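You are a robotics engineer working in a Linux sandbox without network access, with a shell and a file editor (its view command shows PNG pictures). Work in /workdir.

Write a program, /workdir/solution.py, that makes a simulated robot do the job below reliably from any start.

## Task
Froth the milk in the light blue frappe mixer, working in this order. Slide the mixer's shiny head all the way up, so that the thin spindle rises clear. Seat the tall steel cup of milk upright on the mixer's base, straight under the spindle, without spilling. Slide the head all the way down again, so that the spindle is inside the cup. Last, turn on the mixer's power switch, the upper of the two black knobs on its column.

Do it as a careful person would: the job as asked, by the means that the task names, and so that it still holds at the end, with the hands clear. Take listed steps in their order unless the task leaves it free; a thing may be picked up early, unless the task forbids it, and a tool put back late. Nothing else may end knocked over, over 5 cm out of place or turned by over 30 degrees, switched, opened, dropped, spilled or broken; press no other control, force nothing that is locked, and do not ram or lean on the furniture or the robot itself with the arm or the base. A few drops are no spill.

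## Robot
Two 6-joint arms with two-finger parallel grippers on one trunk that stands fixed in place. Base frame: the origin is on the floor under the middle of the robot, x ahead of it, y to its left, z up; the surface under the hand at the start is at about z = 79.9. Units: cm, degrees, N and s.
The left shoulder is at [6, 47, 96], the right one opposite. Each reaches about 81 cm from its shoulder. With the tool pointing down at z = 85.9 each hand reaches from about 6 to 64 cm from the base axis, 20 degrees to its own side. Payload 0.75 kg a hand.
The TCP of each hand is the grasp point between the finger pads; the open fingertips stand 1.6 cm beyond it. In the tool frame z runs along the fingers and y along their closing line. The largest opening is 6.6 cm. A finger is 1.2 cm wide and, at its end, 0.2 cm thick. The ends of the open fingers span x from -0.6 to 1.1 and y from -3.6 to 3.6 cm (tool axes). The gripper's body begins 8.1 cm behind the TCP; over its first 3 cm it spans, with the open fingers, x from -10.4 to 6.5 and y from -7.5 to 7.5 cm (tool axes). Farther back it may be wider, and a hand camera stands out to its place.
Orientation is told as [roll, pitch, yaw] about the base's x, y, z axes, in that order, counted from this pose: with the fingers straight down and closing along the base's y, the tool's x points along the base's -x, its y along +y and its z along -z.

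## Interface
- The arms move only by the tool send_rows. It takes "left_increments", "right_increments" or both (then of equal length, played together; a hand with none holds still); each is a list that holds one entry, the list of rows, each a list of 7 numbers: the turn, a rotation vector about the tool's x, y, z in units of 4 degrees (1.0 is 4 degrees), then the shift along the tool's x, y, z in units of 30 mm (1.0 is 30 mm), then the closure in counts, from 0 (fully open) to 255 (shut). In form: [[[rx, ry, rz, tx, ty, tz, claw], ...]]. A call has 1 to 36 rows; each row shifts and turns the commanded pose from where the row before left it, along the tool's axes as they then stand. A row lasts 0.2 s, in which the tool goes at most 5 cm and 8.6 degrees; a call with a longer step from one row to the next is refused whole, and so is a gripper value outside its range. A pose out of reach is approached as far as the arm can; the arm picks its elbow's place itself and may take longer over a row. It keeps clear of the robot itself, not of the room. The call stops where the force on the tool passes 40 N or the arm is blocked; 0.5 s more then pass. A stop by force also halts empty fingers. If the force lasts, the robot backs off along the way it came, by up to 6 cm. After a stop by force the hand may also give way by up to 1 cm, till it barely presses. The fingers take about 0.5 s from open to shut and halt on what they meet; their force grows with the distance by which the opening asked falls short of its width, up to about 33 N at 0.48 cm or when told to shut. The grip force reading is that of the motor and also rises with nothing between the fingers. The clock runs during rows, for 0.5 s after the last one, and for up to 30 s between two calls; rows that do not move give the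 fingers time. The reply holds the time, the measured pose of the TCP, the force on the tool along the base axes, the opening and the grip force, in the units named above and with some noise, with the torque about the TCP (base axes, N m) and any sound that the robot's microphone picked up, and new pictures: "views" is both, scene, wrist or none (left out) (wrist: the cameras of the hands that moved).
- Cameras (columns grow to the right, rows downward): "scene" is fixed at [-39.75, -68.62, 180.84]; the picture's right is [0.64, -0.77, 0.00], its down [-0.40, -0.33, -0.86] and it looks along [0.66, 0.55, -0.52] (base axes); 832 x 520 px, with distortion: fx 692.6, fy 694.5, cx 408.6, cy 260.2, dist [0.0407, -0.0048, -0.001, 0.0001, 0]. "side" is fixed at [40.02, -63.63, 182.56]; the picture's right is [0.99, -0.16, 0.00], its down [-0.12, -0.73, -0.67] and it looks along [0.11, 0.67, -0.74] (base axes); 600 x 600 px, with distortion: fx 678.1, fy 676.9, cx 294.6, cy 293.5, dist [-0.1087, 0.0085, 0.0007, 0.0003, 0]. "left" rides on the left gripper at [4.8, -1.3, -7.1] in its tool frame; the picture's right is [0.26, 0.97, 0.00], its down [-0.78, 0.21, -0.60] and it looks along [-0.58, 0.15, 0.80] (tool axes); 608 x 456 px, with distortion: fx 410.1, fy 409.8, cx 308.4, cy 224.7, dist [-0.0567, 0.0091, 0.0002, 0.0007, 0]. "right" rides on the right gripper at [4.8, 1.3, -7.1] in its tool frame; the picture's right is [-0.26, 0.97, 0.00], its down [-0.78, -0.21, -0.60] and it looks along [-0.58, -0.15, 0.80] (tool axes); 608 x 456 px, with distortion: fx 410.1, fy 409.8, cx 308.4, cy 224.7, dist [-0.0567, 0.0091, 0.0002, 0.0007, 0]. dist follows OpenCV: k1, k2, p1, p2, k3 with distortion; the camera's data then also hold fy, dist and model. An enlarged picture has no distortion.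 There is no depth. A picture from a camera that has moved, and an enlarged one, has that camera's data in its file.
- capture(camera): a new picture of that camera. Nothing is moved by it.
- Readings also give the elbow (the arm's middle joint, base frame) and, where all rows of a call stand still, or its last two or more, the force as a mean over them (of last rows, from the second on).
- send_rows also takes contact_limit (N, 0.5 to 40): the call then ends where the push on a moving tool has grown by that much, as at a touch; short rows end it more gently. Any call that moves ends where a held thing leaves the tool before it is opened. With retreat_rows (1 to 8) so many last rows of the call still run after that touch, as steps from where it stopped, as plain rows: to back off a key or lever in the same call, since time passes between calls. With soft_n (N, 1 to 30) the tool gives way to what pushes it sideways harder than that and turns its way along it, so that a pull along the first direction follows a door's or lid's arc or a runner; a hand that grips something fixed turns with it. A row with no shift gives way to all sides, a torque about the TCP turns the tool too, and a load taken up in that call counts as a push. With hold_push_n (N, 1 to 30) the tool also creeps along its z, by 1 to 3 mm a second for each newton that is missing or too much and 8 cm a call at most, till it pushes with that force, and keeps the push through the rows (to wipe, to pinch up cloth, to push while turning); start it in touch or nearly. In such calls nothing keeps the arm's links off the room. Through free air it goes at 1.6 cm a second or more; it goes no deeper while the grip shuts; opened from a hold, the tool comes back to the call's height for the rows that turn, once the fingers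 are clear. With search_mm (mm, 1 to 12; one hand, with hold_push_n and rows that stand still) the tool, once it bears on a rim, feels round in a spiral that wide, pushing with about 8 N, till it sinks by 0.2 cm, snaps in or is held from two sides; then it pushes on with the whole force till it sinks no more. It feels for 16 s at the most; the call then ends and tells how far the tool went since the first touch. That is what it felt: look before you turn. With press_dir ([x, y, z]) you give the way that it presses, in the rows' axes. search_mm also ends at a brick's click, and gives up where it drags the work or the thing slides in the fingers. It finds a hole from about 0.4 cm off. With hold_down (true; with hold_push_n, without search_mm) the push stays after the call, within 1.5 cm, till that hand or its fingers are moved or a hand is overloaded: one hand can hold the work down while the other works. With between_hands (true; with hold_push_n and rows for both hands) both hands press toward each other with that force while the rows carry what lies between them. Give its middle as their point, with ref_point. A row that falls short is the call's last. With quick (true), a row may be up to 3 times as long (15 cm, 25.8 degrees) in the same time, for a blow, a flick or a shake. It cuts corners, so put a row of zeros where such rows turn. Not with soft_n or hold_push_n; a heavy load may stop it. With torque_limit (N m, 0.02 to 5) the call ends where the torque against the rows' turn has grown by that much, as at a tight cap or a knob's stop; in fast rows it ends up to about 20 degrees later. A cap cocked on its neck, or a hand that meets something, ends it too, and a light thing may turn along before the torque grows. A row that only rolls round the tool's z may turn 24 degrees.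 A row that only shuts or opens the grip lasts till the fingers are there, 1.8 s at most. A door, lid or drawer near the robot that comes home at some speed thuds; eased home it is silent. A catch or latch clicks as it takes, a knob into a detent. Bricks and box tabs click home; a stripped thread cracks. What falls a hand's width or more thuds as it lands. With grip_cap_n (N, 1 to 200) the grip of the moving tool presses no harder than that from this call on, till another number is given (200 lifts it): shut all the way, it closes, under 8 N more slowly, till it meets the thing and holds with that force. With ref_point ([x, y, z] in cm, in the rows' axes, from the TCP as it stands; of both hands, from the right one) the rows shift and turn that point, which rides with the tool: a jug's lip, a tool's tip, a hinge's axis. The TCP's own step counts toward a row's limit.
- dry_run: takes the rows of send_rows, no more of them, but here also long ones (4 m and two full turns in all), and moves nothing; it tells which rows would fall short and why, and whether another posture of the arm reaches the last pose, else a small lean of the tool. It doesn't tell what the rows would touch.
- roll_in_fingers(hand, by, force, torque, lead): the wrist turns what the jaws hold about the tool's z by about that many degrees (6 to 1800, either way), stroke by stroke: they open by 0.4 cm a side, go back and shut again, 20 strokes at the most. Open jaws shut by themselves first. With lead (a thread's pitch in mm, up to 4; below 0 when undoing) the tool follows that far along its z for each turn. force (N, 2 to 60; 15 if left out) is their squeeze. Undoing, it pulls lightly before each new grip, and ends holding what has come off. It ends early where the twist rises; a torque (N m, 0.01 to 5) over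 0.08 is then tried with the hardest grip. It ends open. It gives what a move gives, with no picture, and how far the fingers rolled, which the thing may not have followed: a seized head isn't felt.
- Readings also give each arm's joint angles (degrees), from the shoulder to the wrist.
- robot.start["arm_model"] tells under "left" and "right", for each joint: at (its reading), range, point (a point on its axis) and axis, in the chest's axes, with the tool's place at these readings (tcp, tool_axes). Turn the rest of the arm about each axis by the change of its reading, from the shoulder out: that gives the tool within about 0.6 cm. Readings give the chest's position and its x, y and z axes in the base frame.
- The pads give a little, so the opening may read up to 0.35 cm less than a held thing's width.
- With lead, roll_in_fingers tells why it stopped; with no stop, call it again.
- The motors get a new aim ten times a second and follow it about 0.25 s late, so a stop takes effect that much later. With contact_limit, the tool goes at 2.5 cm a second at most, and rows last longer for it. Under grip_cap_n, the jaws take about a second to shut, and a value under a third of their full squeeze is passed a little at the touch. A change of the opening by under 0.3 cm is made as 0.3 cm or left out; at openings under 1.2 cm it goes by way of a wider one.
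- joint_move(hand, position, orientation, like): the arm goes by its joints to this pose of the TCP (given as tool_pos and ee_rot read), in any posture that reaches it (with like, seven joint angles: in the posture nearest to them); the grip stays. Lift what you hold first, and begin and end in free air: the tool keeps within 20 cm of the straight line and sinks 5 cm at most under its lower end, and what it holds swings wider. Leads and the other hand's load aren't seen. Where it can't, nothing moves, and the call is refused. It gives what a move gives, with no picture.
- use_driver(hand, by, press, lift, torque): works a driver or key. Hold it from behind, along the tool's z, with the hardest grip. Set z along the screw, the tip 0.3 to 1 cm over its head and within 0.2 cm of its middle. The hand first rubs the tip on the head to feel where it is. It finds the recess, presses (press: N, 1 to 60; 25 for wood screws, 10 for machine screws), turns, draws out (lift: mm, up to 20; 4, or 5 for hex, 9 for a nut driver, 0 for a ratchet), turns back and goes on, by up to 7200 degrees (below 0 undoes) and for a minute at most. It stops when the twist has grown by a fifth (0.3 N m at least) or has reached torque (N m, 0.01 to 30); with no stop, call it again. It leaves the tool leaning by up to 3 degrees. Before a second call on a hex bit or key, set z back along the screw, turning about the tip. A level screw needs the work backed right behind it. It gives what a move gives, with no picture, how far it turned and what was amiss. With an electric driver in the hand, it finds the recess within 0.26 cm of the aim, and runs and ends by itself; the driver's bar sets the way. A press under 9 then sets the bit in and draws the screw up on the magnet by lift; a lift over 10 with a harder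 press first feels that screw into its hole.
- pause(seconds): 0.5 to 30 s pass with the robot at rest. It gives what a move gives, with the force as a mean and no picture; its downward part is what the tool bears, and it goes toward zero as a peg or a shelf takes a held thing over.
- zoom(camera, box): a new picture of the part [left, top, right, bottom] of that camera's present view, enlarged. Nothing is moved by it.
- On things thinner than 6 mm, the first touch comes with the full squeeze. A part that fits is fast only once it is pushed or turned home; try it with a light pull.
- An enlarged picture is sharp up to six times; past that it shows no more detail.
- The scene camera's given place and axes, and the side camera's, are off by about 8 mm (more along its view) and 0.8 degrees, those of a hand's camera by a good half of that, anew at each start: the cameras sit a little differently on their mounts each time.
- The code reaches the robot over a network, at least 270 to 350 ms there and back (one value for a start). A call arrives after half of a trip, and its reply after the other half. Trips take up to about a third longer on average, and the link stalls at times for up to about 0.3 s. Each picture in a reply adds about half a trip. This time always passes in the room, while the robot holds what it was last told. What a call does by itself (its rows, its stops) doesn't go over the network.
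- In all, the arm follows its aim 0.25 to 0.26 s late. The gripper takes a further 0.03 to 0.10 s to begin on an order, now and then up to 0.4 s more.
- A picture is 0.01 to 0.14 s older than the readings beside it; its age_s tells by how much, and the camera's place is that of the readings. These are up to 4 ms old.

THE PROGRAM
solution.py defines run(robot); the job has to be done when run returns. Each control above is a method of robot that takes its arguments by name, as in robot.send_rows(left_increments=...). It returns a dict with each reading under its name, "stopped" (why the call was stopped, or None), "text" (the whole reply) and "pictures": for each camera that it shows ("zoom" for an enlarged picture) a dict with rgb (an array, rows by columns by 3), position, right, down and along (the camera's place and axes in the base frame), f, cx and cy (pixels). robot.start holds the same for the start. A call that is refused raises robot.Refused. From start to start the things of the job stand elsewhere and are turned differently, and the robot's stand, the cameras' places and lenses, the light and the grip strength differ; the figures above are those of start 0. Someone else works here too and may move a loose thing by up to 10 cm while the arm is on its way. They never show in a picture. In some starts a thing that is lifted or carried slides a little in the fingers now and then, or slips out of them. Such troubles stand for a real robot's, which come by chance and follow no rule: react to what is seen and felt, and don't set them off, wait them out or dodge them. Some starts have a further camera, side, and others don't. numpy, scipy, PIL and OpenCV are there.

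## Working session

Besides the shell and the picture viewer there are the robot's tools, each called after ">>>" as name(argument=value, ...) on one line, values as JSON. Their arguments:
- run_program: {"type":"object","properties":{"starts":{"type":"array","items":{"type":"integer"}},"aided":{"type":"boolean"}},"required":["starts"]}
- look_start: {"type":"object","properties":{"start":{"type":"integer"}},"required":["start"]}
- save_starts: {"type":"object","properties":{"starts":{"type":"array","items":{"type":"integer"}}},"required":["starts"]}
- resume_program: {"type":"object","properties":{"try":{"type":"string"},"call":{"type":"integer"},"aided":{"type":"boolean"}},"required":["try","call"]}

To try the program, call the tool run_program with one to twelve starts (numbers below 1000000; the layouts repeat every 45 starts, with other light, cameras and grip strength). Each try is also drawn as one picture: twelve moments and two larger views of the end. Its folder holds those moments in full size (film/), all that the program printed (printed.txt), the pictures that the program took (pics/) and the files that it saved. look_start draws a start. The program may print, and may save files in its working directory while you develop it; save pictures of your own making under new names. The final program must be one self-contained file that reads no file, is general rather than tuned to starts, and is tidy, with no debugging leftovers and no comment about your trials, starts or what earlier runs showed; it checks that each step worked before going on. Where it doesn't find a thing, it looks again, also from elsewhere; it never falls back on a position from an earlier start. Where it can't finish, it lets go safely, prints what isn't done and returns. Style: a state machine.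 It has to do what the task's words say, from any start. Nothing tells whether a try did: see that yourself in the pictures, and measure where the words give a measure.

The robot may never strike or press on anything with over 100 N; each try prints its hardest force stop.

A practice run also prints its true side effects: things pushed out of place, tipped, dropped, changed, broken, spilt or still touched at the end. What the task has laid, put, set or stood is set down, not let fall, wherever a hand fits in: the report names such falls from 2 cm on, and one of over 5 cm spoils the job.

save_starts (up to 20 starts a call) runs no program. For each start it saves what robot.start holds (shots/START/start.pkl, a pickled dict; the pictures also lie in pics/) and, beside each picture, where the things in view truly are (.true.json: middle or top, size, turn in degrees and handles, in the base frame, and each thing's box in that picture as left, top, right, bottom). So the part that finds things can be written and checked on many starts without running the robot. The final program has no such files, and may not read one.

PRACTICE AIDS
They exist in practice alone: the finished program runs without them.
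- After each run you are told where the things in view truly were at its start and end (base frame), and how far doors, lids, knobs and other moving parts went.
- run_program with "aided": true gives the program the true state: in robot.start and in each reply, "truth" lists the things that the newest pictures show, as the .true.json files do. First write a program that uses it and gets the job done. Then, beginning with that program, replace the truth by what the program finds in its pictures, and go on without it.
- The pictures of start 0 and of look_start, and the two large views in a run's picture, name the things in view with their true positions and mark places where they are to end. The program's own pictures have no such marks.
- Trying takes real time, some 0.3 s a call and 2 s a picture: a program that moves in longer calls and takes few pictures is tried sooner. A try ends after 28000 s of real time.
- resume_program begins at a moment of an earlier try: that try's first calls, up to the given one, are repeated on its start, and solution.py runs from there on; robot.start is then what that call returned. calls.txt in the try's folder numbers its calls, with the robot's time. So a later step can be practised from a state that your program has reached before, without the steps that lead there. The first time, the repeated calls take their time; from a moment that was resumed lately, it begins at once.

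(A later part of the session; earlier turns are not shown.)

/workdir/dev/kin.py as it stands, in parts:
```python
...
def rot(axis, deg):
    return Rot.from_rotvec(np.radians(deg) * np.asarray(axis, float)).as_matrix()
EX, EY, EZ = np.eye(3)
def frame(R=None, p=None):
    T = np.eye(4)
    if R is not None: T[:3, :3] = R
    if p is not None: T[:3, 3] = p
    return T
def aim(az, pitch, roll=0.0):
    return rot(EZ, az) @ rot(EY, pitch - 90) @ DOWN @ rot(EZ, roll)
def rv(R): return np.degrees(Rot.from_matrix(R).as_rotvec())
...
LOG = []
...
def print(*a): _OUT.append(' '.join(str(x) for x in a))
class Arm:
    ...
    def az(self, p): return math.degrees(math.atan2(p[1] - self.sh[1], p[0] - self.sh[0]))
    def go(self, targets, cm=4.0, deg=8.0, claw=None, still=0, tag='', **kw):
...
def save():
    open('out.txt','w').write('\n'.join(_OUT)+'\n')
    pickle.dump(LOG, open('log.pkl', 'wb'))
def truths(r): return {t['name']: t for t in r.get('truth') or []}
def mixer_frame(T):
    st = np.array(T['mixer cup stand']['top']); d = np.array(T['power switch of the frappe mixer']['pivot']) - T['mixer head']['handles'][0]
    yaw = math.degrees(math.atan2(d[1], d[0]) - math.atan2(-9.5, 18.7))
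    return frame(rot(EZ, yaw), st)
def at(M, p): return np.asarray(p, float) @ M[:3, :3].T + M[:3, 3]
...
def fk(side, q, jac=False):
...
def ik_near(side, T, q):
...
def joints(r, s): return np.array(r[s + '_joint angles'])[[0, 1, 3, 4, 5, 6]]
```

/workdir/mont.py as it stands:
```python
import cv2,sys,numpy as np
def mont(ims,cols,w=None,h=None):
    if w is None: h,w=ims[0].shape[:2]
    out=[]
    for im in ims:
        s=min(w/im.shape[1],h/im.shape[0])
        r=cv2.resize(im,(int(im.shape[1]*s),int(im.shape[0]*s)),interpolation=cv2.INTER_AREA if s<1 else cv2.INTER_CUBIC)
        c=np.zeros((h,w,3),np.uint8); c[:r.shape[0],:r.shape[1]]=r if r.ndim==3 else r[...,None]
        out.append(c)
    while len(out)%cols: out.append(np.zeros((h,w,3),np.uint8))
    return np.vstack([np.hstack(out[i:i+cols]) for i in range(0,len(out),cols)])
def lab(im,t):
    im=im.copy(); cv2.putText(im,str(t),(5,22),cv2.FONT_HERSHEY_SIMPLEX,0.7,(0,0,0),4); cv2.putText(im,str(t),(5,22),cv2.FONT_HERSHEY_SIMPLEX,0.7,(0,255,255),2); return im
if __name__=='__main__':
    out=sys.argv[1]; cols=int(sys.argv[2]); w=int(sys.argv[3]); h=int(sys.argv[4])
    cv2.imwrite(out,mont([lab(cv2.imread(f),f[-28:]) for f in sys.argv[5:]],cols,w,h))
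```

```bash
cd /workdir && python3 mont.py v/a.jpg 4 500 375 $(ls runs/011_start13/pics/*right*.png | tail -10 | sed -n '1,5p') $(ls runs/011_start13/pics/*zoom*.png)  $(ls runs/011_start33/pics/*left*.png | tail -10 | sed -n '1p;3p;5p') $(ls runs/011_start33/pics/*zoom*.png)
```

```text
(no output)
```

View /workdir/v/a.jpg

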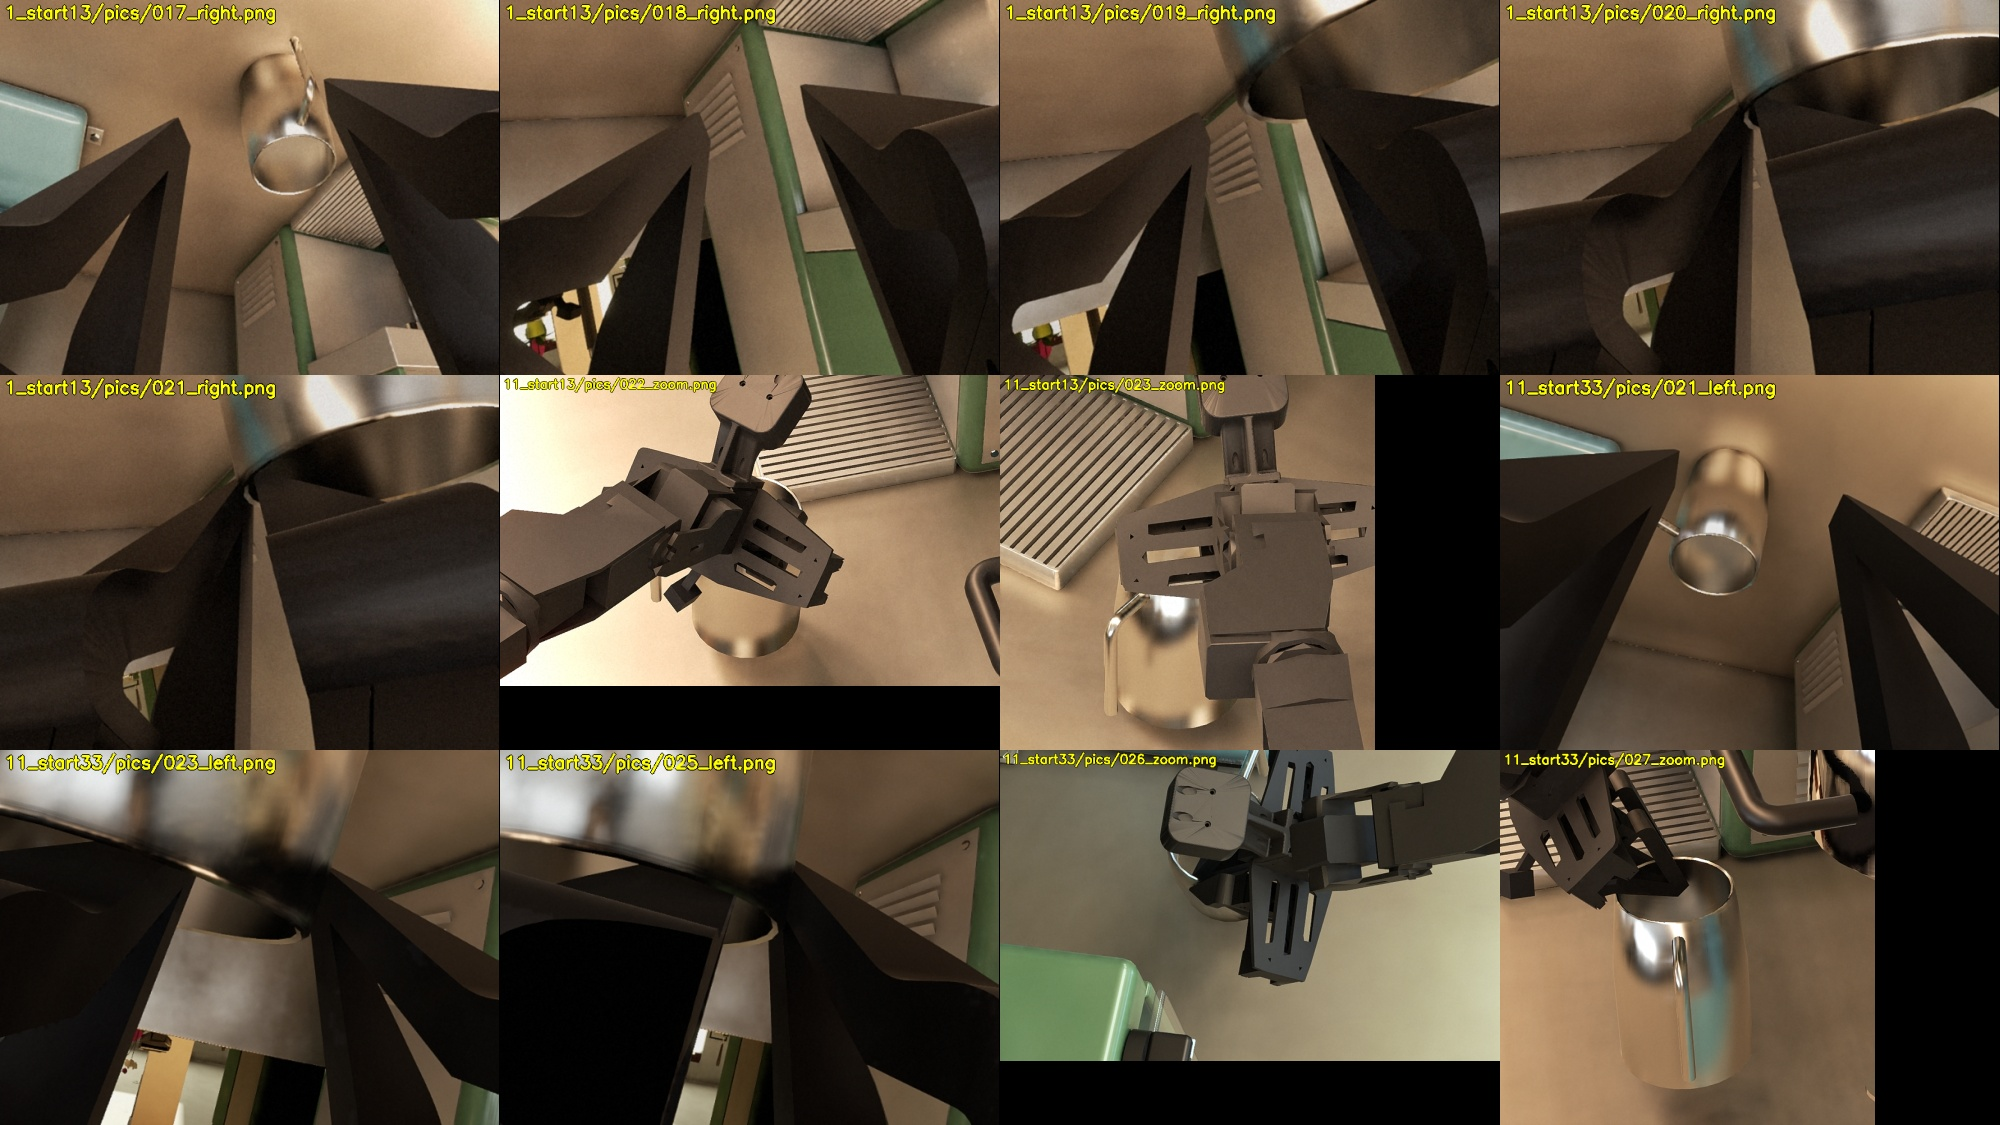

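```bash
cd /workdir && cat > dev/e8.py <<'E'
def run(robot):
    np.set_printoptions(suppress=True, linewidth=200)
    T = truths(robot.start); M = mixer_frame(T); yaw = rv(M[:3, :3])[2]
    LOG.append(dict(tag='start', r=robot.start, M=M))
    h = at(M, [0, 0, 24]); rng = np.random.default_rng(int(M[0, 3] * 10))
    c = T['tall mixer cup']; hd = -rot(EZ, c['yaw'])[:, 0]; c = np.array(c['centre']) - 1.65 * hd; c[2] = M[2, 3] + 8.5
    try:
        from_scene(robot, at(M, [6, -2, 21]), 27)
        from_scene(robot, c - [0, 0, 5], 13)
        for side in ('right', 'left'):
            a = Arm(robot, side); home = a.cmd; az = a.az(h); dist = np.linalg.norm((h - a.sh)[:2])
            def polar(b, r, z): return a.sh * [1, 1, 0] + r * aim(b, 0)[:, 2] + [0, 0, z]
            a.go(frame(aim(az, 60), polar(az, 36, 116)), views='wrist', tag='m')
            for i in range(12 if side == 'right' else 6):
                for _ in range(1000):
                    p = polar(az + rng.uniform(-8, 14) * (1 if side == 'right' else -1), rng.uniform(34, min(66, dist - 18)), rng.uniform(99, 118))
                    d = h - [0, 0, 6] - p; look = math.degrees(math.atan2(d[1], d[0])); el = -math.degrees(math.atan2(d[2], np.hypot(*d[:2]) + 12))
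                    roll = rng.uniform(-50, 50) if i % 2 else 0
                    R = aim(look + rng.uniform(-8, 8), el + rng.uniform(0, 12), roll) @ rot(EY, 36)
                    q = ik_near(side, frame(R, p), joints(a.r, side))
                    if q[4] > 20 and q[2] > 35 and abs(q[3]) < 100 and np.linalg.norm(fk(side, q)[:3, 3] - p) < .1: break
                a.go(frame(R, p), views='wrist', tag='m', still=1)
            dc = np.linalg.norm((c - a.sh)[:2]); azc = a.az(c)
            if dc < 78:
                for pitch, back, up in ((70, 20, 13), (65, 10, 6), (55, 7, 3.5)):
                    a.go(frame(aim(azc, pitch), c - back * aim(azc, 0)[:, 2] + [0, 0, up + 1]), views='wrist', tag='c', still=1)
            a.go(frame(aim(az, 60), polar(az, 36, 116)), tag='x')
            a.go(home, tag='home')
            for claw in (255, 130, 0):
                a.go([], claw=claw, still=3, views='wrist', tag='f')
    finally:
        save()
def from_scene(robot, X, r=11):
    for cam in ('scene', 'side'):
        p = robot.start['pictures'][cam]; d = X - p['position']; z = d @ p['along']
        u, v, k = p['cx'] + p['f'] * (d @ p['right']) / z, p['cy'] + p['f'] * (d @ p['down']) / z, r * p['f'] / z
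        H, W = p['rgb'].shape[:2]
        try: LOG.append(dict(tag='zoom', cam=cam, r=robot.zoom(camera=cam, box=[max(0, int(u - k)), max(0, int(v - k)), min(W, int(u + k)), min(H, int(v + k))])))
        except robot.Refused as e: print(e)
E
cat dev/kin.py dev/e8.py > solution.py
```

```text
(no output)
```

>>> run_program(starts=[6,17,29,39], aided=true)

```text
start 6: the program ran to its end; ended at 78 s after 40 calls; force stops 0; side effects: none; picture: runs/012_start6/film.png
truly, at the start (base frame, cm): mixer head middle [62.2, 0.1, 106.5], slid to 12.0 (shut 0.0, open 12.0); tall mixer cup middle [48.0, 18.0, 85.4], turned -95.0 degrees; mixer cup stand top [61.2, 0.1, 82.6], turned -87.0 degrees; power switch of the frappe mixer middle [70.5, -9.0, 105.1], turned to 0.0 degrees (shut 0.0, open 90.0); juicer cover middle [47.3, 55.2, 117.1], turned to 0.0 degrees (shut 0.0, open 95.0); sparkling water key middle [52.6, -43.4, 114.1], slid to -0.0 (shut 0.0, open 0.4); power switch of the orange juicer middle [47.2, 41.5, 131.6], turned to 90.0 degrees (shut 0.0, open 90.0); juicer start key middle [47.4, 52.5, 131.6], slid to -0.0 (shut 0.0, open 0.4); still water key middle [52.2, -33.4, 114.1], slid to -0.0 (shut 0.0, open 0.4); right squeezing drum middle [57.6, 48.9, 118.6], turned to -0.0 degrees (shut 0.0, open 360.0); left squeezing drum middle [57.0, 62.9, 118.6], turned to -0.0 degrees (shut 0.0, open 360.0); power switch of the cream whipper middle [55.3, -73.8, 99.6], turned to 90.0 degrees (shut 0.0, open 90.0); peel drawer middle [53.2, 65.8, 88.1], slid to 0.0 (shut 0.0, open 11.0)
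truly, at the end (base frame, cm): mixer head middle [62.2, 0.1, 106.5], slid to 12.0 (shut 0.0, open 12.0); tall mixer cup middle [48.0, 18.0, 85.4], turned -95.0 degrees; mixer cup stand top [61.2, 0.1, 82.6], turned -87.0 degrees; power switch of the frappe mixer middle [70.5, -9.0, 105.1], turned to 0.0 degrees (shut 0.0, open 90.0); juicer cover middle [47.3, 55.2, 117.1], turned to 0.0 degrees (shut 0.0, open 95.0); sparkling water key middle [52.6, -43.4, 114.1], slid to -0.0 (shut 0.0, open 0.4); power switch of the orange juicer middle [47.2, 41.5, 131.6], turned to 90.0 degrees (shut 0.0, open 90.0); juicer start key middle [47.4, 52.5, 131.6], slid to -0.0 (shut 0.0, open 0.4); still water key middle [52.2, -33.4, 114.1], slid to -0.0 (shut 0.0, open 0.4); right squeezing drum middle [57.6, 48.9, 118.6], turned to -0.0 degrees (shut 0.0, open 360.0); left squeezing drum middle [57.0, 62.9, 118.6], turned to -0.0 degrees (shut 0.0, open 360.0); power switch of the cream whipper middle [55.3, -73.8, 99.6], turned to 90.0 degrees (shut 0.0, open 90.0); peel drawer middle [53.2, 65.8, 88.1], slid to 0.0 (shut 0.0, open 11.0)
truly, parts that move: mixer head slides from 0 (shut) to 120 (open) mm: 120 at the start, 120 to 120 on the way, 120 at the end; power switch of the frappe mixer turns from 0 (shut) to 90 (open) degrees: 0 at the start, 0 to 0 on the way, 0 at the end; juicer cover turns from 0 (shut) to 95 (open) degrees: 0 at the start, 0 to 0 on the way, 0 at the end; sparkling water key slides from 0 (shut) to 4 (open) mm: -0 at the start, -0 to -0 on the way, -0 at the end; power switch of the orange juicer turns from 0 (shut) to 90 (open) degrees: 90 at the start, 90 to 90 on the way, 90 at the end; juicer start key slides from 0 (shut) to 4 (open) mm: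 -0 at the start, -0 to -0 on the way, -0 at the end; still water key slides from 0 (shut) to 4 (open) mm: -0 at the start, -0 to -0 on the way, -0 at the end; right squeezing drum turns from 0 (shut) to 360 (open) degrees: -0 at the start, -0 to -0 on the way, -0 at the end

start 17: the program ran to its end; ended at 77 s after 40 calls; force stops 0; side effects: none; picture: runs/012_start17/film.png
truly, at the start (base frame, cm): mixer head middle [64.9, -5.5, 106.5], slid to 12.0 (shut 0.0, open 12.0); tall mixer cup middle [43.8, 9.6, 85.4], turned -127.0 degrees; mixer cup stand top [63.9, -5.5, 82.6], turned -90.0 degrees; power switch of the frappe mixer middle [72.8, -15.0, 105.1], turned to 0.0 degrees (shut 0.0, open 90.0); juicer cover middle [52.3, 50.2, 117.1], turned to 0.0 degrees (shut 0.0, open 95.0); sparkling water key middle [53.5, -48.5, 114.1], slid to -0.0 (shut 0.0, open 0.4); still water key middle [53.5, -38.5, 114.1], slid to -0.0 (shut 0.0, open 0.4); juicer start key middle [52.3, 47.5, 131.6], slid to -0.0 (shut 0.0, open 0.4); power switch of the orange juicer middle [51.6, 36.5, 131.6], turned to 90.0 degrees (shut 0.0, open 90.0); right squeezing drum middle [62.3, 43.5, 118.6], turned to -0.0 degrees (shut 0.0, open 360.0); left squeezing drum middle [62.3, 57.5, 118.6], turned to -0.0 degrees (shut 0.0, open 360.0); peel drawer middle [58.7, 60.5, 88.1], slid to 0.0 (shut 0.0, open 11.0); power switch of the cream whipper middle [54.9, -79.0, 99.6], turned to 90.0 degrees (shut 0.0, open 90.0); white-lidded ginseng canister middle [33.8, 80.5, 87.8], turned -90.0 degrees
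truly, at the end (base frame, cm): mixer head middle [64.9, -5.5, 106.5], slid to 12.0 (shut 0.0, open 12.0); tall mixer cup middle [43.8, 9.6, 85.4], turned -127.0 degrees; mixer cup stand top [63.9, -5.5, 82.6], turned -90.0 degrees; power switch of the frappe mixer middle [72.8, -15.0, 105.1], turned to 0.0 degrees (shut 0.0, open 90.0); juicer cover middle [52.3, 50.2, 117.1], turned to 0.0 degrees (shut 0.0, open 95.0); sparkling water key middle [53.5, -48.5, 114.1], slid to -0.0 (shut 0.0, open 0.4); still water key middle [53.5, -38.5, 114.1], slid to -0.0 (shut 0.0, open 0.4); juicer start key middle [52.3, 47.5, 131.6], slid to -0.0 (shut 0.0, open 0.4); power switch of the orange juicer middle [51.6, 36.5, 131.6], turned to 90.0 degrees (shut 0.0, open 90.0); right squeezing drum middle [62.3, 43.5, 118.6], turned to -0.0 degrees (shut 0.0, open 360.0); left squeezing drum middle [62.3, 57.5, 118.6], turned to -0.0 degrees (shut 0.0, open 360.0); peel drawer middle [58.7, 60.5, 88.1], slid to 0.0 (shut 0.0, open 11.0); white-lidded ginseng canister middle [33.8, 80.5, 87.8], turned -90.0 degrees; power switch of the cream whipper middle [54.9, -79.0, 99.6], turned to 90.0 degrees (shut 0.0, open 90.0)
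truly, parts that move: mixer head slides from 0 (shut) to 120 (open) mm: 120 at the start, 120 to 120 on the way, 120 at the end; power switch of the frappe mixer turns from 0 (shut) to 90 (open) degrees: 0 at the start, 0 to 0 on the way, 0 at the end; juicer cover turns from 0 (shut) to 95 (open) degrees: 0 at the start, 0 to 0 on the way, 0 at the end; sparkling water key slides from 0 (shut) to 4 (open) mm: -0 at the start, -0 to -0 on the way, -0 at the end; still water key slides from 0 (shut) to 4 (open) mm: -0 at the start, -0 to -0 on the way, -0 at the end; juicer start key slides from 0 (shut) to 4 (open) mm: -0 at the start, -0 to -0 on the way, -0 at the end; power switch of the orange juicer turns from 0 (shut) to 90 (open) degrees: 90 at the start, 90 to 90 on the way, 90 at the end; right squeezing drum turns from 0 (shut) to 360 (open) degrees: -0 at the start, -0 to -0 on the way, -0 at the end

start 29: the program ran to its end; ended at 81 s after 40 calls; force stops 0; side effects: none; picture: runs/012_start29/film.png
truly, at the start (base frame, cm): mixer head middle [60.8, -0.4, 106.8], slid to 12.0 (shut 0.0, open 12.0); tall mixer cup middle [41.1, 16.3, 85.7], turned -93.0 degrees; mixer cup stand top [59.8, -0.4, 83.0], turned -90.0 degrees; power switch of the frappe mixer middle [68.7, -9.8, 105.4], turned to 0.0 degrees (shut 0.0, open 90.0); juicer cover middle [47.9, 55.3, 117.4], turned to 0.0 degrees (shut 0.0, open 95.0); sparkling water key middle [49.6, -43.5, 114.4], slid to -0.0 (shut 0.0, open 0.4); still water key middle [49.6, -33.5, 114.4], slid to -0.0 (shut 0.0, open 0.4); power switch of the orange juicer middle [47.3, 41.5, 132.0], turned to 90.0 degrees (shut 0.0, open 90.0); power switch of the cream whipper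 middle [51.2, -74.0, 100.0], turned to 90.0 degrees (shut 0.0, open 90.0); peel drawer middle [54.2, 65.6, 88.4], slid to 0.0 (shut 0.0, open 11.0)
truly, at the end (base frame, cm): mixer head middle [60.8, -0.4, 106.8], slid to 12.0 (shut 0.0, open 12.0); tall mixer cup middle [41.1, 16.3, 85.7], turned -93.0 degrees; mixer cup stand top [59.8, -0.4, 83.0], turned -90.0 degrees; power switch of the frappe mixer middle [68.7, -9.8, 105.4], turned to 0.0 degrees (shut 0.0, open 90.0); juicer cover middle [47.9, 55.3, 117.4], turned to 0.0 degrees (shut 0.0, open 95.0); sparkling water key middle [49.6, -43.5, 114.4], slid to -0.0 (shut 0.0, open 0.4); still water key middle [49.6, -33.5, 114.4], slid to -0.0 (shut 0.0, open 0.4); power switch of the orange juicer middle [47.3, 41.5, 132.0], turned to 90.0 degrees (shut 0.0, open 90.0); power switch of the cream whipper middle [51.2, -74.0, 100.0], turned to 90.0 degrees (shut 0.0, open 90.0); peel drawer middle [54.2, 65.6, 88.4], slid to 0.0 (shut 0.0, open 11.0)
truly, parts that move: mixer head slides from 0 (shut) to 120 (open) mm: 120 at the start, 120 to 120 on the way, 120 at the end; power switch of the frappe mixer turns from 0 (shut) to 90 (open) degrees: 0 at the start, 0 to 0 on the way, 0 at the end; juicer cover turns from 0 (shut) to 95 (open) degrees: 0 at the start, 0 to 0 on the way, 0 at the end; sparkling water key slides from 0 (shut) to 4 (open) mm: -0 at the start, -0 to -0 on the way, -0 at the end; still water key slides from 0 (shut) to 4 (open) mm: -0 at the start, -0 to -0 on the way, -0 at the end; power switch of the orange juicer turns from 0 (shut) to 90 (open) degrees: 90 at the start, 90 to 90 on the way, 90 at the end; power switch of the cream whipper turns from 0 (shut) to 90 (open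) degrees: 90 at the start, 90 to 90 on the way, 90 at the end; peel drawer slides from 0 (shut) to 110 (open) mm: 0 at the start, 0 to 0 on the way, 0 at the end

start 39: the program ran to its end; ended at 81 s after 40 calls; force stops 0; side effects: none; picture: runs/012_start39/film.png
truly, at the start (base frame, cm): mixer head middle [66.1, -12.5, 106.6], slid to 12.0 (shut 0.0, open 12.0); tall mixer cup middle [50.0, 2.8, 85.5], turned -168.0 degrees; mixer cup stand top [65.1, -12.5, 82.8], turned -95.0 degrees; power switch of the frappe mixer middle [73.1, -22.7, 105.3], turned to 0.0 degrees (shut 0.0, open 90.0); still water key middle [51.7, -44.4, 114.3], slid to -0.0 (shut 0.0, open 0.4); sparkling water key middle [50.8, -54.4, 114.3], slid to -0.0 (shut 0.0, open 0.4); juicer cover middle [58.5, 44.1, 117.2], turned to 0.0 degrees (shut 0.0, open 95.0); juicer start key middle [58.3, 41.3, 131.8], slid to -0.0 (shut 0.0, open 0.4); power switch of the orange juicer middle [56.6, 30.5, 131.8], turned to 90.0 degrees (shut 0.0, open 90.0); white-lidded ginseng canister middle [42.7, 75.8, 88.0], turned -95.0 degrees
truly, at the end (base frame, cm): mixer head middle [66.1, -12.5, 106.6], slid to 12.0 (shut 0.0, open 12.0); tall mixer cup middle [50.0, 2.8, 85.5], turned -168.0 degrees; mixer cup stand top [65.1, -12.5, 82.8], turned -95.0 degrees; power switch of the frappe mixer middle [73.1, -22.7, 105.3], turned to 0.0 degrees (shut 0.0, open 90.0); still water key middle [51.7, -44.4, 114.3], slid to -0.0 (shut 0.0, open 0.4); sparkling water key middle [50.8, -54.4, 114.3], slid to -0.0 (shut 0.0, open 0.4); juicer cover middle [58.5, 44.1, 117.2], turned to 0.0 degrees (shut 0.0, open 95.0); juicer start key middle [58.3, 41.3, 131.8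], slid to -0.0 (shut 0.0, open 0.4); power switch of the orange juicer middle [56.6, 30.5, 131.8], turned to 90.0 degrees (shut 0.0, open 90.0); white-lidded ginseng canister middle [42.7, 75.8, 88.0], turned -95.0 degrees
truly, parts that move: mixer head slides from 0 (shut) to 120 (open) mm: 120 at the start, 120 to 120 on the way, 120 at the end; power switch of the frappe mixer turns from 0 (shut) to 90 (open) degrees: 0 at the start, 0 to 0 on the way, 0 at the end; still water key slides from 0 (shut) to 4 (open) mm: -0 at the start, -0 to -0 on the way, -0 at the end; sparkling water key slides from 0 (shut) to 4 (open) mm: -0 at the start, -0 to -0 on the way, -0 at the end; juicer cover turns from 0 (shut) to 95 (open) degrees: 0 at the start, 0 to 0 on the way, 0 at the end; juicer start key slides from 0 (shut) to 4 (open) mm: -0 at the start, -0 to -0 on the way, -0 at the end; power switch of the orange juicer turns from 0 (shut) to 90 (open) degrees: 90 at the start, 90 to 90 on the way, 90 at the end; mixer speed knob turns from 0 (shut) to 90 (open) degrees: 0 at the start, 0 to 0 on the way, 0 at the end
```

```bash
cd /workdir; ls; ls runs; ls dev; cat dev/kin.py; cat mont.py; cat summ.py; cat rel.py
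```

```text
an1.py
an2.py
an3.py
an4.py
dev
mont.py
pics
rel.py
runs
shots
solution.py
start0
summ.py
tri.py
v
004_start13
005_start13
006_start13
007_start11
007_start13
008_start13
008_start18
009_start13
009_start18
010_start18
011_start13
011_start33
012_start17
012_start29
012_start39
012_start6
e1.py
e2.py
e3.py
e4.py
e5.py
e6.py
e7.py
e8.py
kin.py
import math
import pickle
import numpy as np
from scipy.spatial.transform import Rotation as Rot

DOWN = np.diag([-1.0, 1.0, -1.0])

def rot(axis, deg):
    return Rot.from_rotvec(np.radians(deg) * np.asarray(axis, float)).as_matrix()
EX, EY, EZ = np.eye(3)
def frame(R=None, p=None):
    T = np.eye(4)
    if R is not None: T[:3, :3] = R
    if p is not None: T[:3, 3] = p
    return T
def aim(az, pitch, roll=0.0):
    return rot(EZ, az) @ rot(EY, pitch - 90) @ DOWN @ rot(EZ, roll)
def rv(R): return np.degrees(Rot.from_matrix(R).as_rotvec())
def read_pose(r, s):
    return frame(Rot.from_euler('xyz', r[s + '_ee_rot'], degrees=True).as_matrix() @ DOWN, r[s + '_tool_pos'])
def between(A, B, t):
    w = Rot.from_matrix(A[:3, :3].T @ B[:3, :3]).as_rotvec()
    return frame(A[:3, :3] @ Rot.from_rotvec(w * t).as_matrix(), A[:3, 3] * (1 - t) + B[:3, 3] * t)
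LOG = []
_OUT = []
def print(*a): _OUT.append(' '.join(str(x) for x in a))
class Arm:
    def __init__(self, robot, side):
        self.robot, self.side = robot, side
        self.sh = np.array([6, 47 if side == 'left' else -47, 96.0])
        self.r = robot.start
        self.cmd = read_pose(robot.start, side)
        self.claw = 0
    @property
    def pose(self): return read_pose(self.r, self.side)
    def az(self, p): return math.degrees(math.atan2(p[1] - self.sh[1], p[0] - self.sh[0]))
    def go(self, targets, cm=4.0, deg=8.0, claw=None, still=0, tag='', **kw):
        if isinstance(targets, np.ndarray): targets = [targets]
        if claw is not None: self.claw = claw
        rows = []; cur = self.cmd
        for T in targets:
            n = max(1, math.ceil(np.linalg.norm(T[:3, 3] - cur[:3, 3]) / cm), math.ceil(np.linalg.norm(rv(cur[:3, :3].T @ T[:3, :3])) / deg))
            a = cur
            for i in range(1, n + 1):
                nx = between(a, T, i / n); d = np.linalg.inv(cur) @ nx
                rows.append([*(rv(d[:3, :3]) / 4).tolist(), *(d[:3, 3] / 3).tolist(), self.claw]); cur = nx
        rows += [[0, 0, 0, 0, 0, 0, self.claw]] * still
        self.cmd = cur
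        while rows:
            k = dict(kw)
            if len(rows) > 36: k.pop('views', None)
            self.r = self.robot.send_rows(**{self.side + '_increments': [rows[:36]]}, **k); rows = rows[36:]
            if self.r['stopped']:
                self.cmd = self.pose
                break
        self.show(tag)
        return self.r
    def show(self, tag=''):
        r, s = self.r, self.side
        P = self.pose
        print(tag, s[0], 't', r['t'], 'pos', P[:3, 3], 'err', (P[:3, 3] - self.cmd[:3, 3]).round(2), rv(P[:3, :3] @ self.cmd[:3, :3].T).round(1), 'F', r[s + '_contact_force'], 'w', r[s + '_grip_width'], r[s + '_grip_force'], 'q', np.round(r[s + '_joint angles']).astype(int)[[0,1,3,4,5,6]], 'C', [truths(r).get('tall mixer cup', {}).get(k) for k in ('centre','tilt','yaw')], 'H', truths(r).get('mixer head', {}).get('now'), (r['stopped'] or '')[:90])
        LOG.append(dict(tag=tag, side=s, cmd=self.cmd.copy(), r=r))
def save():
    open('out.txt','w').write('\n'.join(_OUT)+'\n')
    pickle.dump(LOG, open('log.pkl', 'wb'))
def truths(r): return {t['name']: t for t in r.get('truth') or []}
def mixer_frame(T):
    st = np.array(T['mixer cup stand']['top']); d = np.array(T['power switch of the frappe mixer']['pivot']) - T['mixer head']['handles'][0]
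    yaw = math.degrees(math.atan2(d[1], d[0]) - math.atan2(-9.5, 18.7))
    return frame(rot(EZ, yaw), st)
def at(M, p): return np.asarray(p, float) @ M[:3, :3].T + M[:3, 3]
UPPER, FORE, HAND, BEND = 30.59, 30.0, 20.0, 11.25
def fk(side, q, jac=False):
    s = -1 if side == 'left' else 1
    p = np.array([6, -47.0 * s, 96.0]); R = rot(EZ, s * q[0]); ax = [(s * EZ, p), (R[:, 1], p)]
    p = p + R @ rot(EY, q[1] + BEND) @ EZ * UPPER; ax.append((R[:, 1], p))
    R = R @ rot(EY, q[1] + q[2]); p = p + R[:, 2] * FORE; ax.append((s * R[:, 2], p))
    R = R @ rot(EZ, s * q[3]); ax.append((R[:, 1], p))
    R = R @ rot(EY, q[4]); ax.append((s * R[:, 2], p))
    R = R @ rot(EZ, s * q[5]); p = p + R[:, 2] * HAND
    if jac:
        return np.array([np.r_[np.cross(a, p - o) / 100, a] for a, o in ax]).T
    return frame(R, p)
def ik_near(side, T, q):
    q = np.array(q, float)
    for _ in range(60):
        P = fk(side, q); J = fk(side, q, True)
        e = np.r_[(T[:3, 3] - P[:3, 3]) / 100, np.radians(rv(T[:3, :3] @ P[:3, :3].T))]
        d = np.degrees(np.linalg.solve(J.T @ J + 1e-6 * np.eye(6), J.T @ e))
        q += d * min(1, 10 / (abs(d).max() + 1e-9))
        if abs(d).max() < 1e-3: break
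    return q
def joints(r, s): return np.array(r[s + '_joint angles'])[[0, 1, 3, 4, 5, 6]]
import cv2,sys,numpy as np
def mont(ims,cols,w=None,h=None):
    if w is None: h,w=ims[0].shape[:2]
    out=[]
    for im in ims:
        s=min(w/im.shape[1],h/im.shape[0])
        r=cv2.resize(im,(int(im.shape[1]*s),int(im.shape[0]*s)),interpolation=cv2.INTER_AREA if s<1 else cv2.INTER_CUBIC)
        c=np.zeros((h,w,3),np.uint8); c[:r.shape[0],:r.shape[1]]=r if r.ndim==3 else r[...,None]
        out.append(c)
    while len(out)%cols: out.append(np.zeros((h,w,3),np.uint8))
    return np.vstack([np.hstack(out[i:i+cols]) for i in range(0,len(out),cols)])
def lab(im,t):
    im=im.copy(); cv2.putText(im,str(t),(5,22),cv2.FONT_HERSHEY_SIMPLEX,0.7,(0,0,0),4); cv2.putText(im,str(t),(5,22),cv2.FONT_HERSHEY_SIMPLEX,0.7,(0,255,255),2); return im
if __name__=='__main__':
    out=sys.argv[1]; cols=int(sys.argv[2]); w=int(sys.argv[3]); h=int(sys.argv[4])
    cv2.imwrite(out,mont([lab(cv2.imread(f),f[-28:]) for f in sys.argv[5:]],cols,w,h))
import pickle,json,glob,os,sys
import numpy as np
def truth(s):
    T={}
    for f in glob.glob(f'shots/{s}/pics/*.true.json'):
        for t in json.load(open(f))['things']:
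            T.setdefault(t['name'],t)
    return T
if __name__=='__main__':
  for s in sorted(int(x) for x in os.listdir('shots')):
    d=pickle.load(open(f'shots/{s}/start.pkl','rb'))
    T=truth(s)
    c=T.get('tall mixer cup',{}); h=T.get('mixer head',{}); st=T.get('mixer cup stand',{}); k=T.get('power switch of the frappe mixer',{})
    sc=d['pictures']['scene']
    print(s,'side' if 'side' in d['pictures'] else '    ','cup',c.get('centre'),c.get('size'),c.get('yaw'),'| st',st.get('top'),st.get('yaw'),'| hd',h.get('handles'),h.get('now'),h.get('shut_open'),'| kn',k.get('handles'),k.get('now'),k.get('axis'))
  for s in sorted(int(x) for x in os.listdir('shots')):
    d=pickle.load(open(f'shots/{s}/start.pkl','rb'))
    sc=d['pictures']['scene']
    print(s,sc['position'],sc['along'],sc['f'],sc['rgb'].shape,d['left_tool_pos'],d['chest position'], d['pictures']['side']['position'] if 'side' in d['pictures'] else '')
from summ import *
import collections
R=collections.defaultdict(list)
def mixer_true(T):
    st=np.array(T['mixer cup stand']['top'])
    yaw=np.radians(T['mixer cup stand']['yaw']+90)
    return st,yaw
if __name__=='__main__':
  for s in sorted(int(x) for x in os.listdir('shots')):
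    T=truth(s)
    st,yaw=mixer_true(T)
    c,sn=np.cos(yaw),np.sin(yaw); M=np.array([[c,-sn,0],[sn,c,0],[0,0,1]])
    for n,t in T.items():
        p=np.array(t.get('centre',t.get('top')))
        R[n].append((p-st)@M)
        if 'handles' in t: R[n+' H'].append((np.array(t['handles'][0])-st)@M)
        if 'pivot' in t: R[n+' P'].append((np.array(t['pivot'])-st)@M)
    cup=np.array(T['tall mixer cup']['centre']); kn=np.array(T['power switch of the frappe mixer']['handles'][0])
    L=np.array([6,47]);Rr=np.array([6,-47])
    f=lambda p:'%.0f/%.0f'%(np.linalg.norm(p[:2]-L),np.linalg.norm(p[:2]-Rr))
    print(s,'cup rel',((cup-st)@M).round(1)[:2],'cup',f(cup),'stand',f(st),'knob',f(kn))
  for n,v in R.items():
    v=np.array(v); print(n,len(v),v.mean(0).round(2),v.std(0).round(2))
```

```bash
cd /workdir; cat dev/e8.py; ls runs/012_start6 runs/012_start6/pics | head -120; python3 - <<'E'
import pickle
L=pickle.load(open('runs/012_start6/log.pkl','rb'))
for e in L: print(e['tag'], e.get('side'), e.get('cam'), list(e['r']['pictures'].keys()))
p=L[0]['r']['pictures']['right']
print({k:v for k,v in p.items() if k!='rgb'})
p=L[1]['r']['pictures']['zoom']
print({k:v for k,v in p.items() if k!='rgb'})
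E
```

```text
def run(robot):
    np.set_printoptions(suppress=True, linewidth=200)
    T = truths(robot.start); M = mixer_frame(T); yaw = rv(M[:3, :3])[2]
    LOG.append(dict(tag='start', r=robot.start, M=M))
    h = at(M, [0, 0, 24]); rng = np.random.default_rng(int(M[0, 3] * 10))
    c = T['tall mixer cup']; hd = -rot(EZ, c['yaw'])[:, 0]; c = np.array(c['centre']) - 1.65 * hd; c[2] = M[2, 3] + 8.5
    try:
        from_scene(robot, at(M, [6, -2, 21]), 27)
        from_scene(robot, c - [0, 0, 5], 13)
        for side in ('right', 'left'):
            a = Arm(robot, side); home = a.cmd; az = a.az(h); dist = np.linalg.norm((h - a.sh)[:2])
            def polar(b, r, z): return a.sh * [1, 1, 0] + r * aim(b, 0)[:, 2] + [0, 0, z]
            a.go(frame(aim(az, 60), polar(az, 36, 116)), views='wrist', tag='m')
            for i in range(12 if side == 'right' else 6):
                for _ in range(1000):
                    p = polar(az + rng.uniform(-8, 14) * (1 if side == 'right' else -1), rng.uniform(34, min(66, dist - 18)), rng.uniform(99, 118))
                    d = h - [0, 0, 6] - p; look = math.degrees(math.atan2(d[1], d[0])); el = -math.degrees(math.atan2(d[2], np.hypot(*d[:2]) + 12))
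                    roll = rng.uniform(-50, 50) if i % 2 else 0
                    R = aim(look + rng.uniform(-8, 8), el + rng.uniform(0, 12), roll) @ rot(EY, 36)
                    q = ik_near(side, frame(R, p), joints(a.r, side))
                    if q[4] > 20 and q[2] > 35 and abs(q[3]) < 100 and np.linalg.norm(fk(side, q)[:3, 3] - p) < .1: break
                a.go(frame(R, p), views='wrist', tag='m', still=1)
            dc = np.linalg.norm((c - a.sh)[:2]); azc = a.az(c)
            if dc < 78:
                for pitch, back, up in ((70, 20, 13), (65, 10, 6), (55, 7, 3.5)):
                    a.go(frame(aim(azc, pitch), c - back * aim(azc, 0)[:, 2] + [0, 0, up + 1]), views='wrist', tag='c', still=1)
            a.go(frame(aim(az, 60), polar(az, 36, 116)), tag='x')
            a.go(home, tag='home')
            for claw in (255, 130, 0):
                a.go([], claw=claw, still=3, views='wrist', tag='f')
    finally:
        save()
def from_scene(robot, X, r=11):
    for cam in ('scene', 'side'):
        p = robot.start['pictures'][cam]; d = X - p['position']; z = d @ p['along']
        u, v, k = p['cx'] + p['f'] * (d @ p['right']) / z, p['cy'] + p['f'] * (d @ p['down']) / z, r * p['f'] / z
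        H, W = p['rgb'].shape[:2]
        try: LOG.append(dict(tag='zoom', cam=cam, r=robot.zoom(camera=cam, box=[max(0, int(u - k)), max(0, int(v - k)), min(W, int(u + k)), min(H, int(v + k))])))
        except robot.Refused as e: print(e)
runs/012_start6:
calls.txt
film
film.png
log.pkl
out.txt
pics
printed.txt
solution.py

runs/012_start6/pics:
000_left.json
000_left.png
000_right.json
000_right.png
000_scene.json
000_scene.png
000_side.json
000_side.png
001_zoom.json
001_zoom.png
002_zoom.json
002_zoom.png
003_zoom.json
003_zoom.png
004_zoom.json
004_zoom.png
005_right.json
005_right.png
006_right.json
006_right.png
008_right.json
008_right.png
009_right.json
009_right.png
010_right.json
010_right.png
012_right.json
012_right.png
013_right.json
013_right.png
014_right.json
014_right.png
016_right.json
016_right.png
017_right.json
017_right.png
018_right.json
018_right.png
020_right.json
020_right.png
021_right.json
021_right.png
022_right.json
022_right.png
024_right.json
024_right.png
025_right.json
025_right.png
029_right.json
029_right.png
030_right.json
030_right.png
032_right.json
032_right.png
033_left.json
033_left.png
034_left.json
034_left.png
036_left.json
036_left.png
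037_left.json
037_left.png
038_left.json
038_left.png
040_left.json
040_left.png
041_left.json
041_left.png
042_left.json
042_left.png
044_left.json
044_left.png
045_left.json
045_left.png
049_left.json
049_left.png
050_left.json
050_left.png
052_left.json
052_left.png
start None None ['scene', 'right', 'left', 'side']
zoom None scene ['zoom']
zoom None side ['zoom']
zoom None scene ['zoom']
zoom None side ['zoom']
m right None ['right']
m right None ['right']
m right None ['right']
m right None ['right']
m right None ['right']
m right None ['right']
m right None ['right']
m right None ['right']
m right None ['right']
m right None ['right']
m right None ['right']
m right None ['right']
m right None ['right']
c right None ['right']
c right None ['right']
c right None ['right']
x right None []
home right None []
f right None ['right']
f right None ['right']
f right None ['right']
m left None ['left']
m left None ['left']
m left None ['left']
m left None ['left']
m left None ['left']
m left None ['left']
m left None ['left']
c left None ['left']
c left None ['left']
c left None ['left']
x left None []
home left None []
f left None ['left']
f left None ['left']
f left None ['left']
{'position': array([ 25.38, -45.6 , 123.01]), 'right': array([ 2.578e-01,  9.662e-01, -9.000e-04]), 'down': array([ 0.7789, -0.2072,  0.5918]), 'along': array([ 0.5717, -0.1532, -0.806 ]), 'f': 410.1, 'cx': 308.4, 'cy': 224.7, 'fy': 409.8, 'dist': array([-0.0567,  0.0091,  0.0002,  0.0007,  0.    ]), 'model': 'radial', 'age_s': 0.024}
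{'position': array([ 29.94, -64.22, 179.9 ]), 'right': array([ 0.9677, -0.2522,  0.    ]), 'down': array([-0.17  , -0.6524, -0.7386]), 'along': array([ 0.1862,  0.7147, -0.6742]), 'f': 995.1, 'cx': 227.3, 'cy': 171.8, 'age_s': 0.045}
```

View /workdir/start0/pics/000_scene.png

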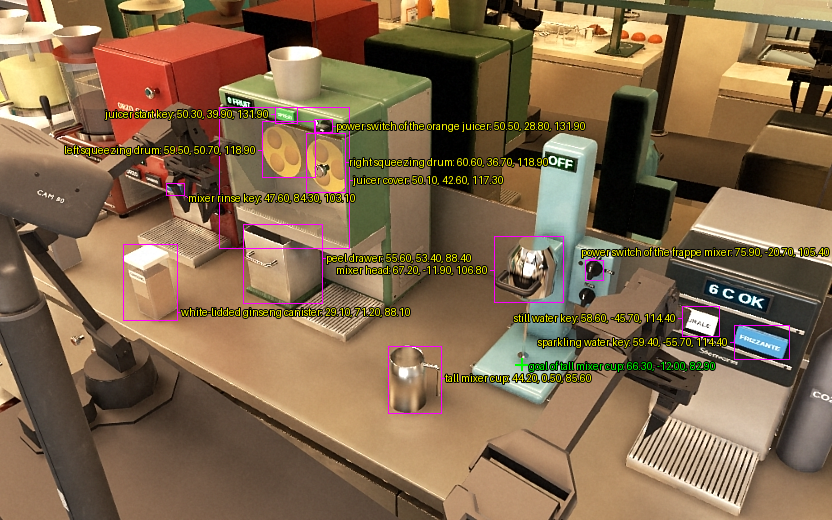

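```bash
cd /workdir; python3 - <<'E'
import pickle,cv2
from mont import *
ims=[]
for s in (6,17,29,39):
    L=pickle.load(open(f'runs/012_start{s}/log.pkl','rb'))
    m=[(i,e) for i,e in enumerate(L) if e['tag']=='m']
    for i,e in [m[k] for k in (0,2,5,13,15)]:
        ims.append(lab(e['r']['pictures'][e['side']]['rgb'][...,::-1],f'{s}:{i}{e["side"][0]}'))
cv2.imwrite('v/a.jpg',mont(ims,5,380,285))
E
```

```text
(no output)
```

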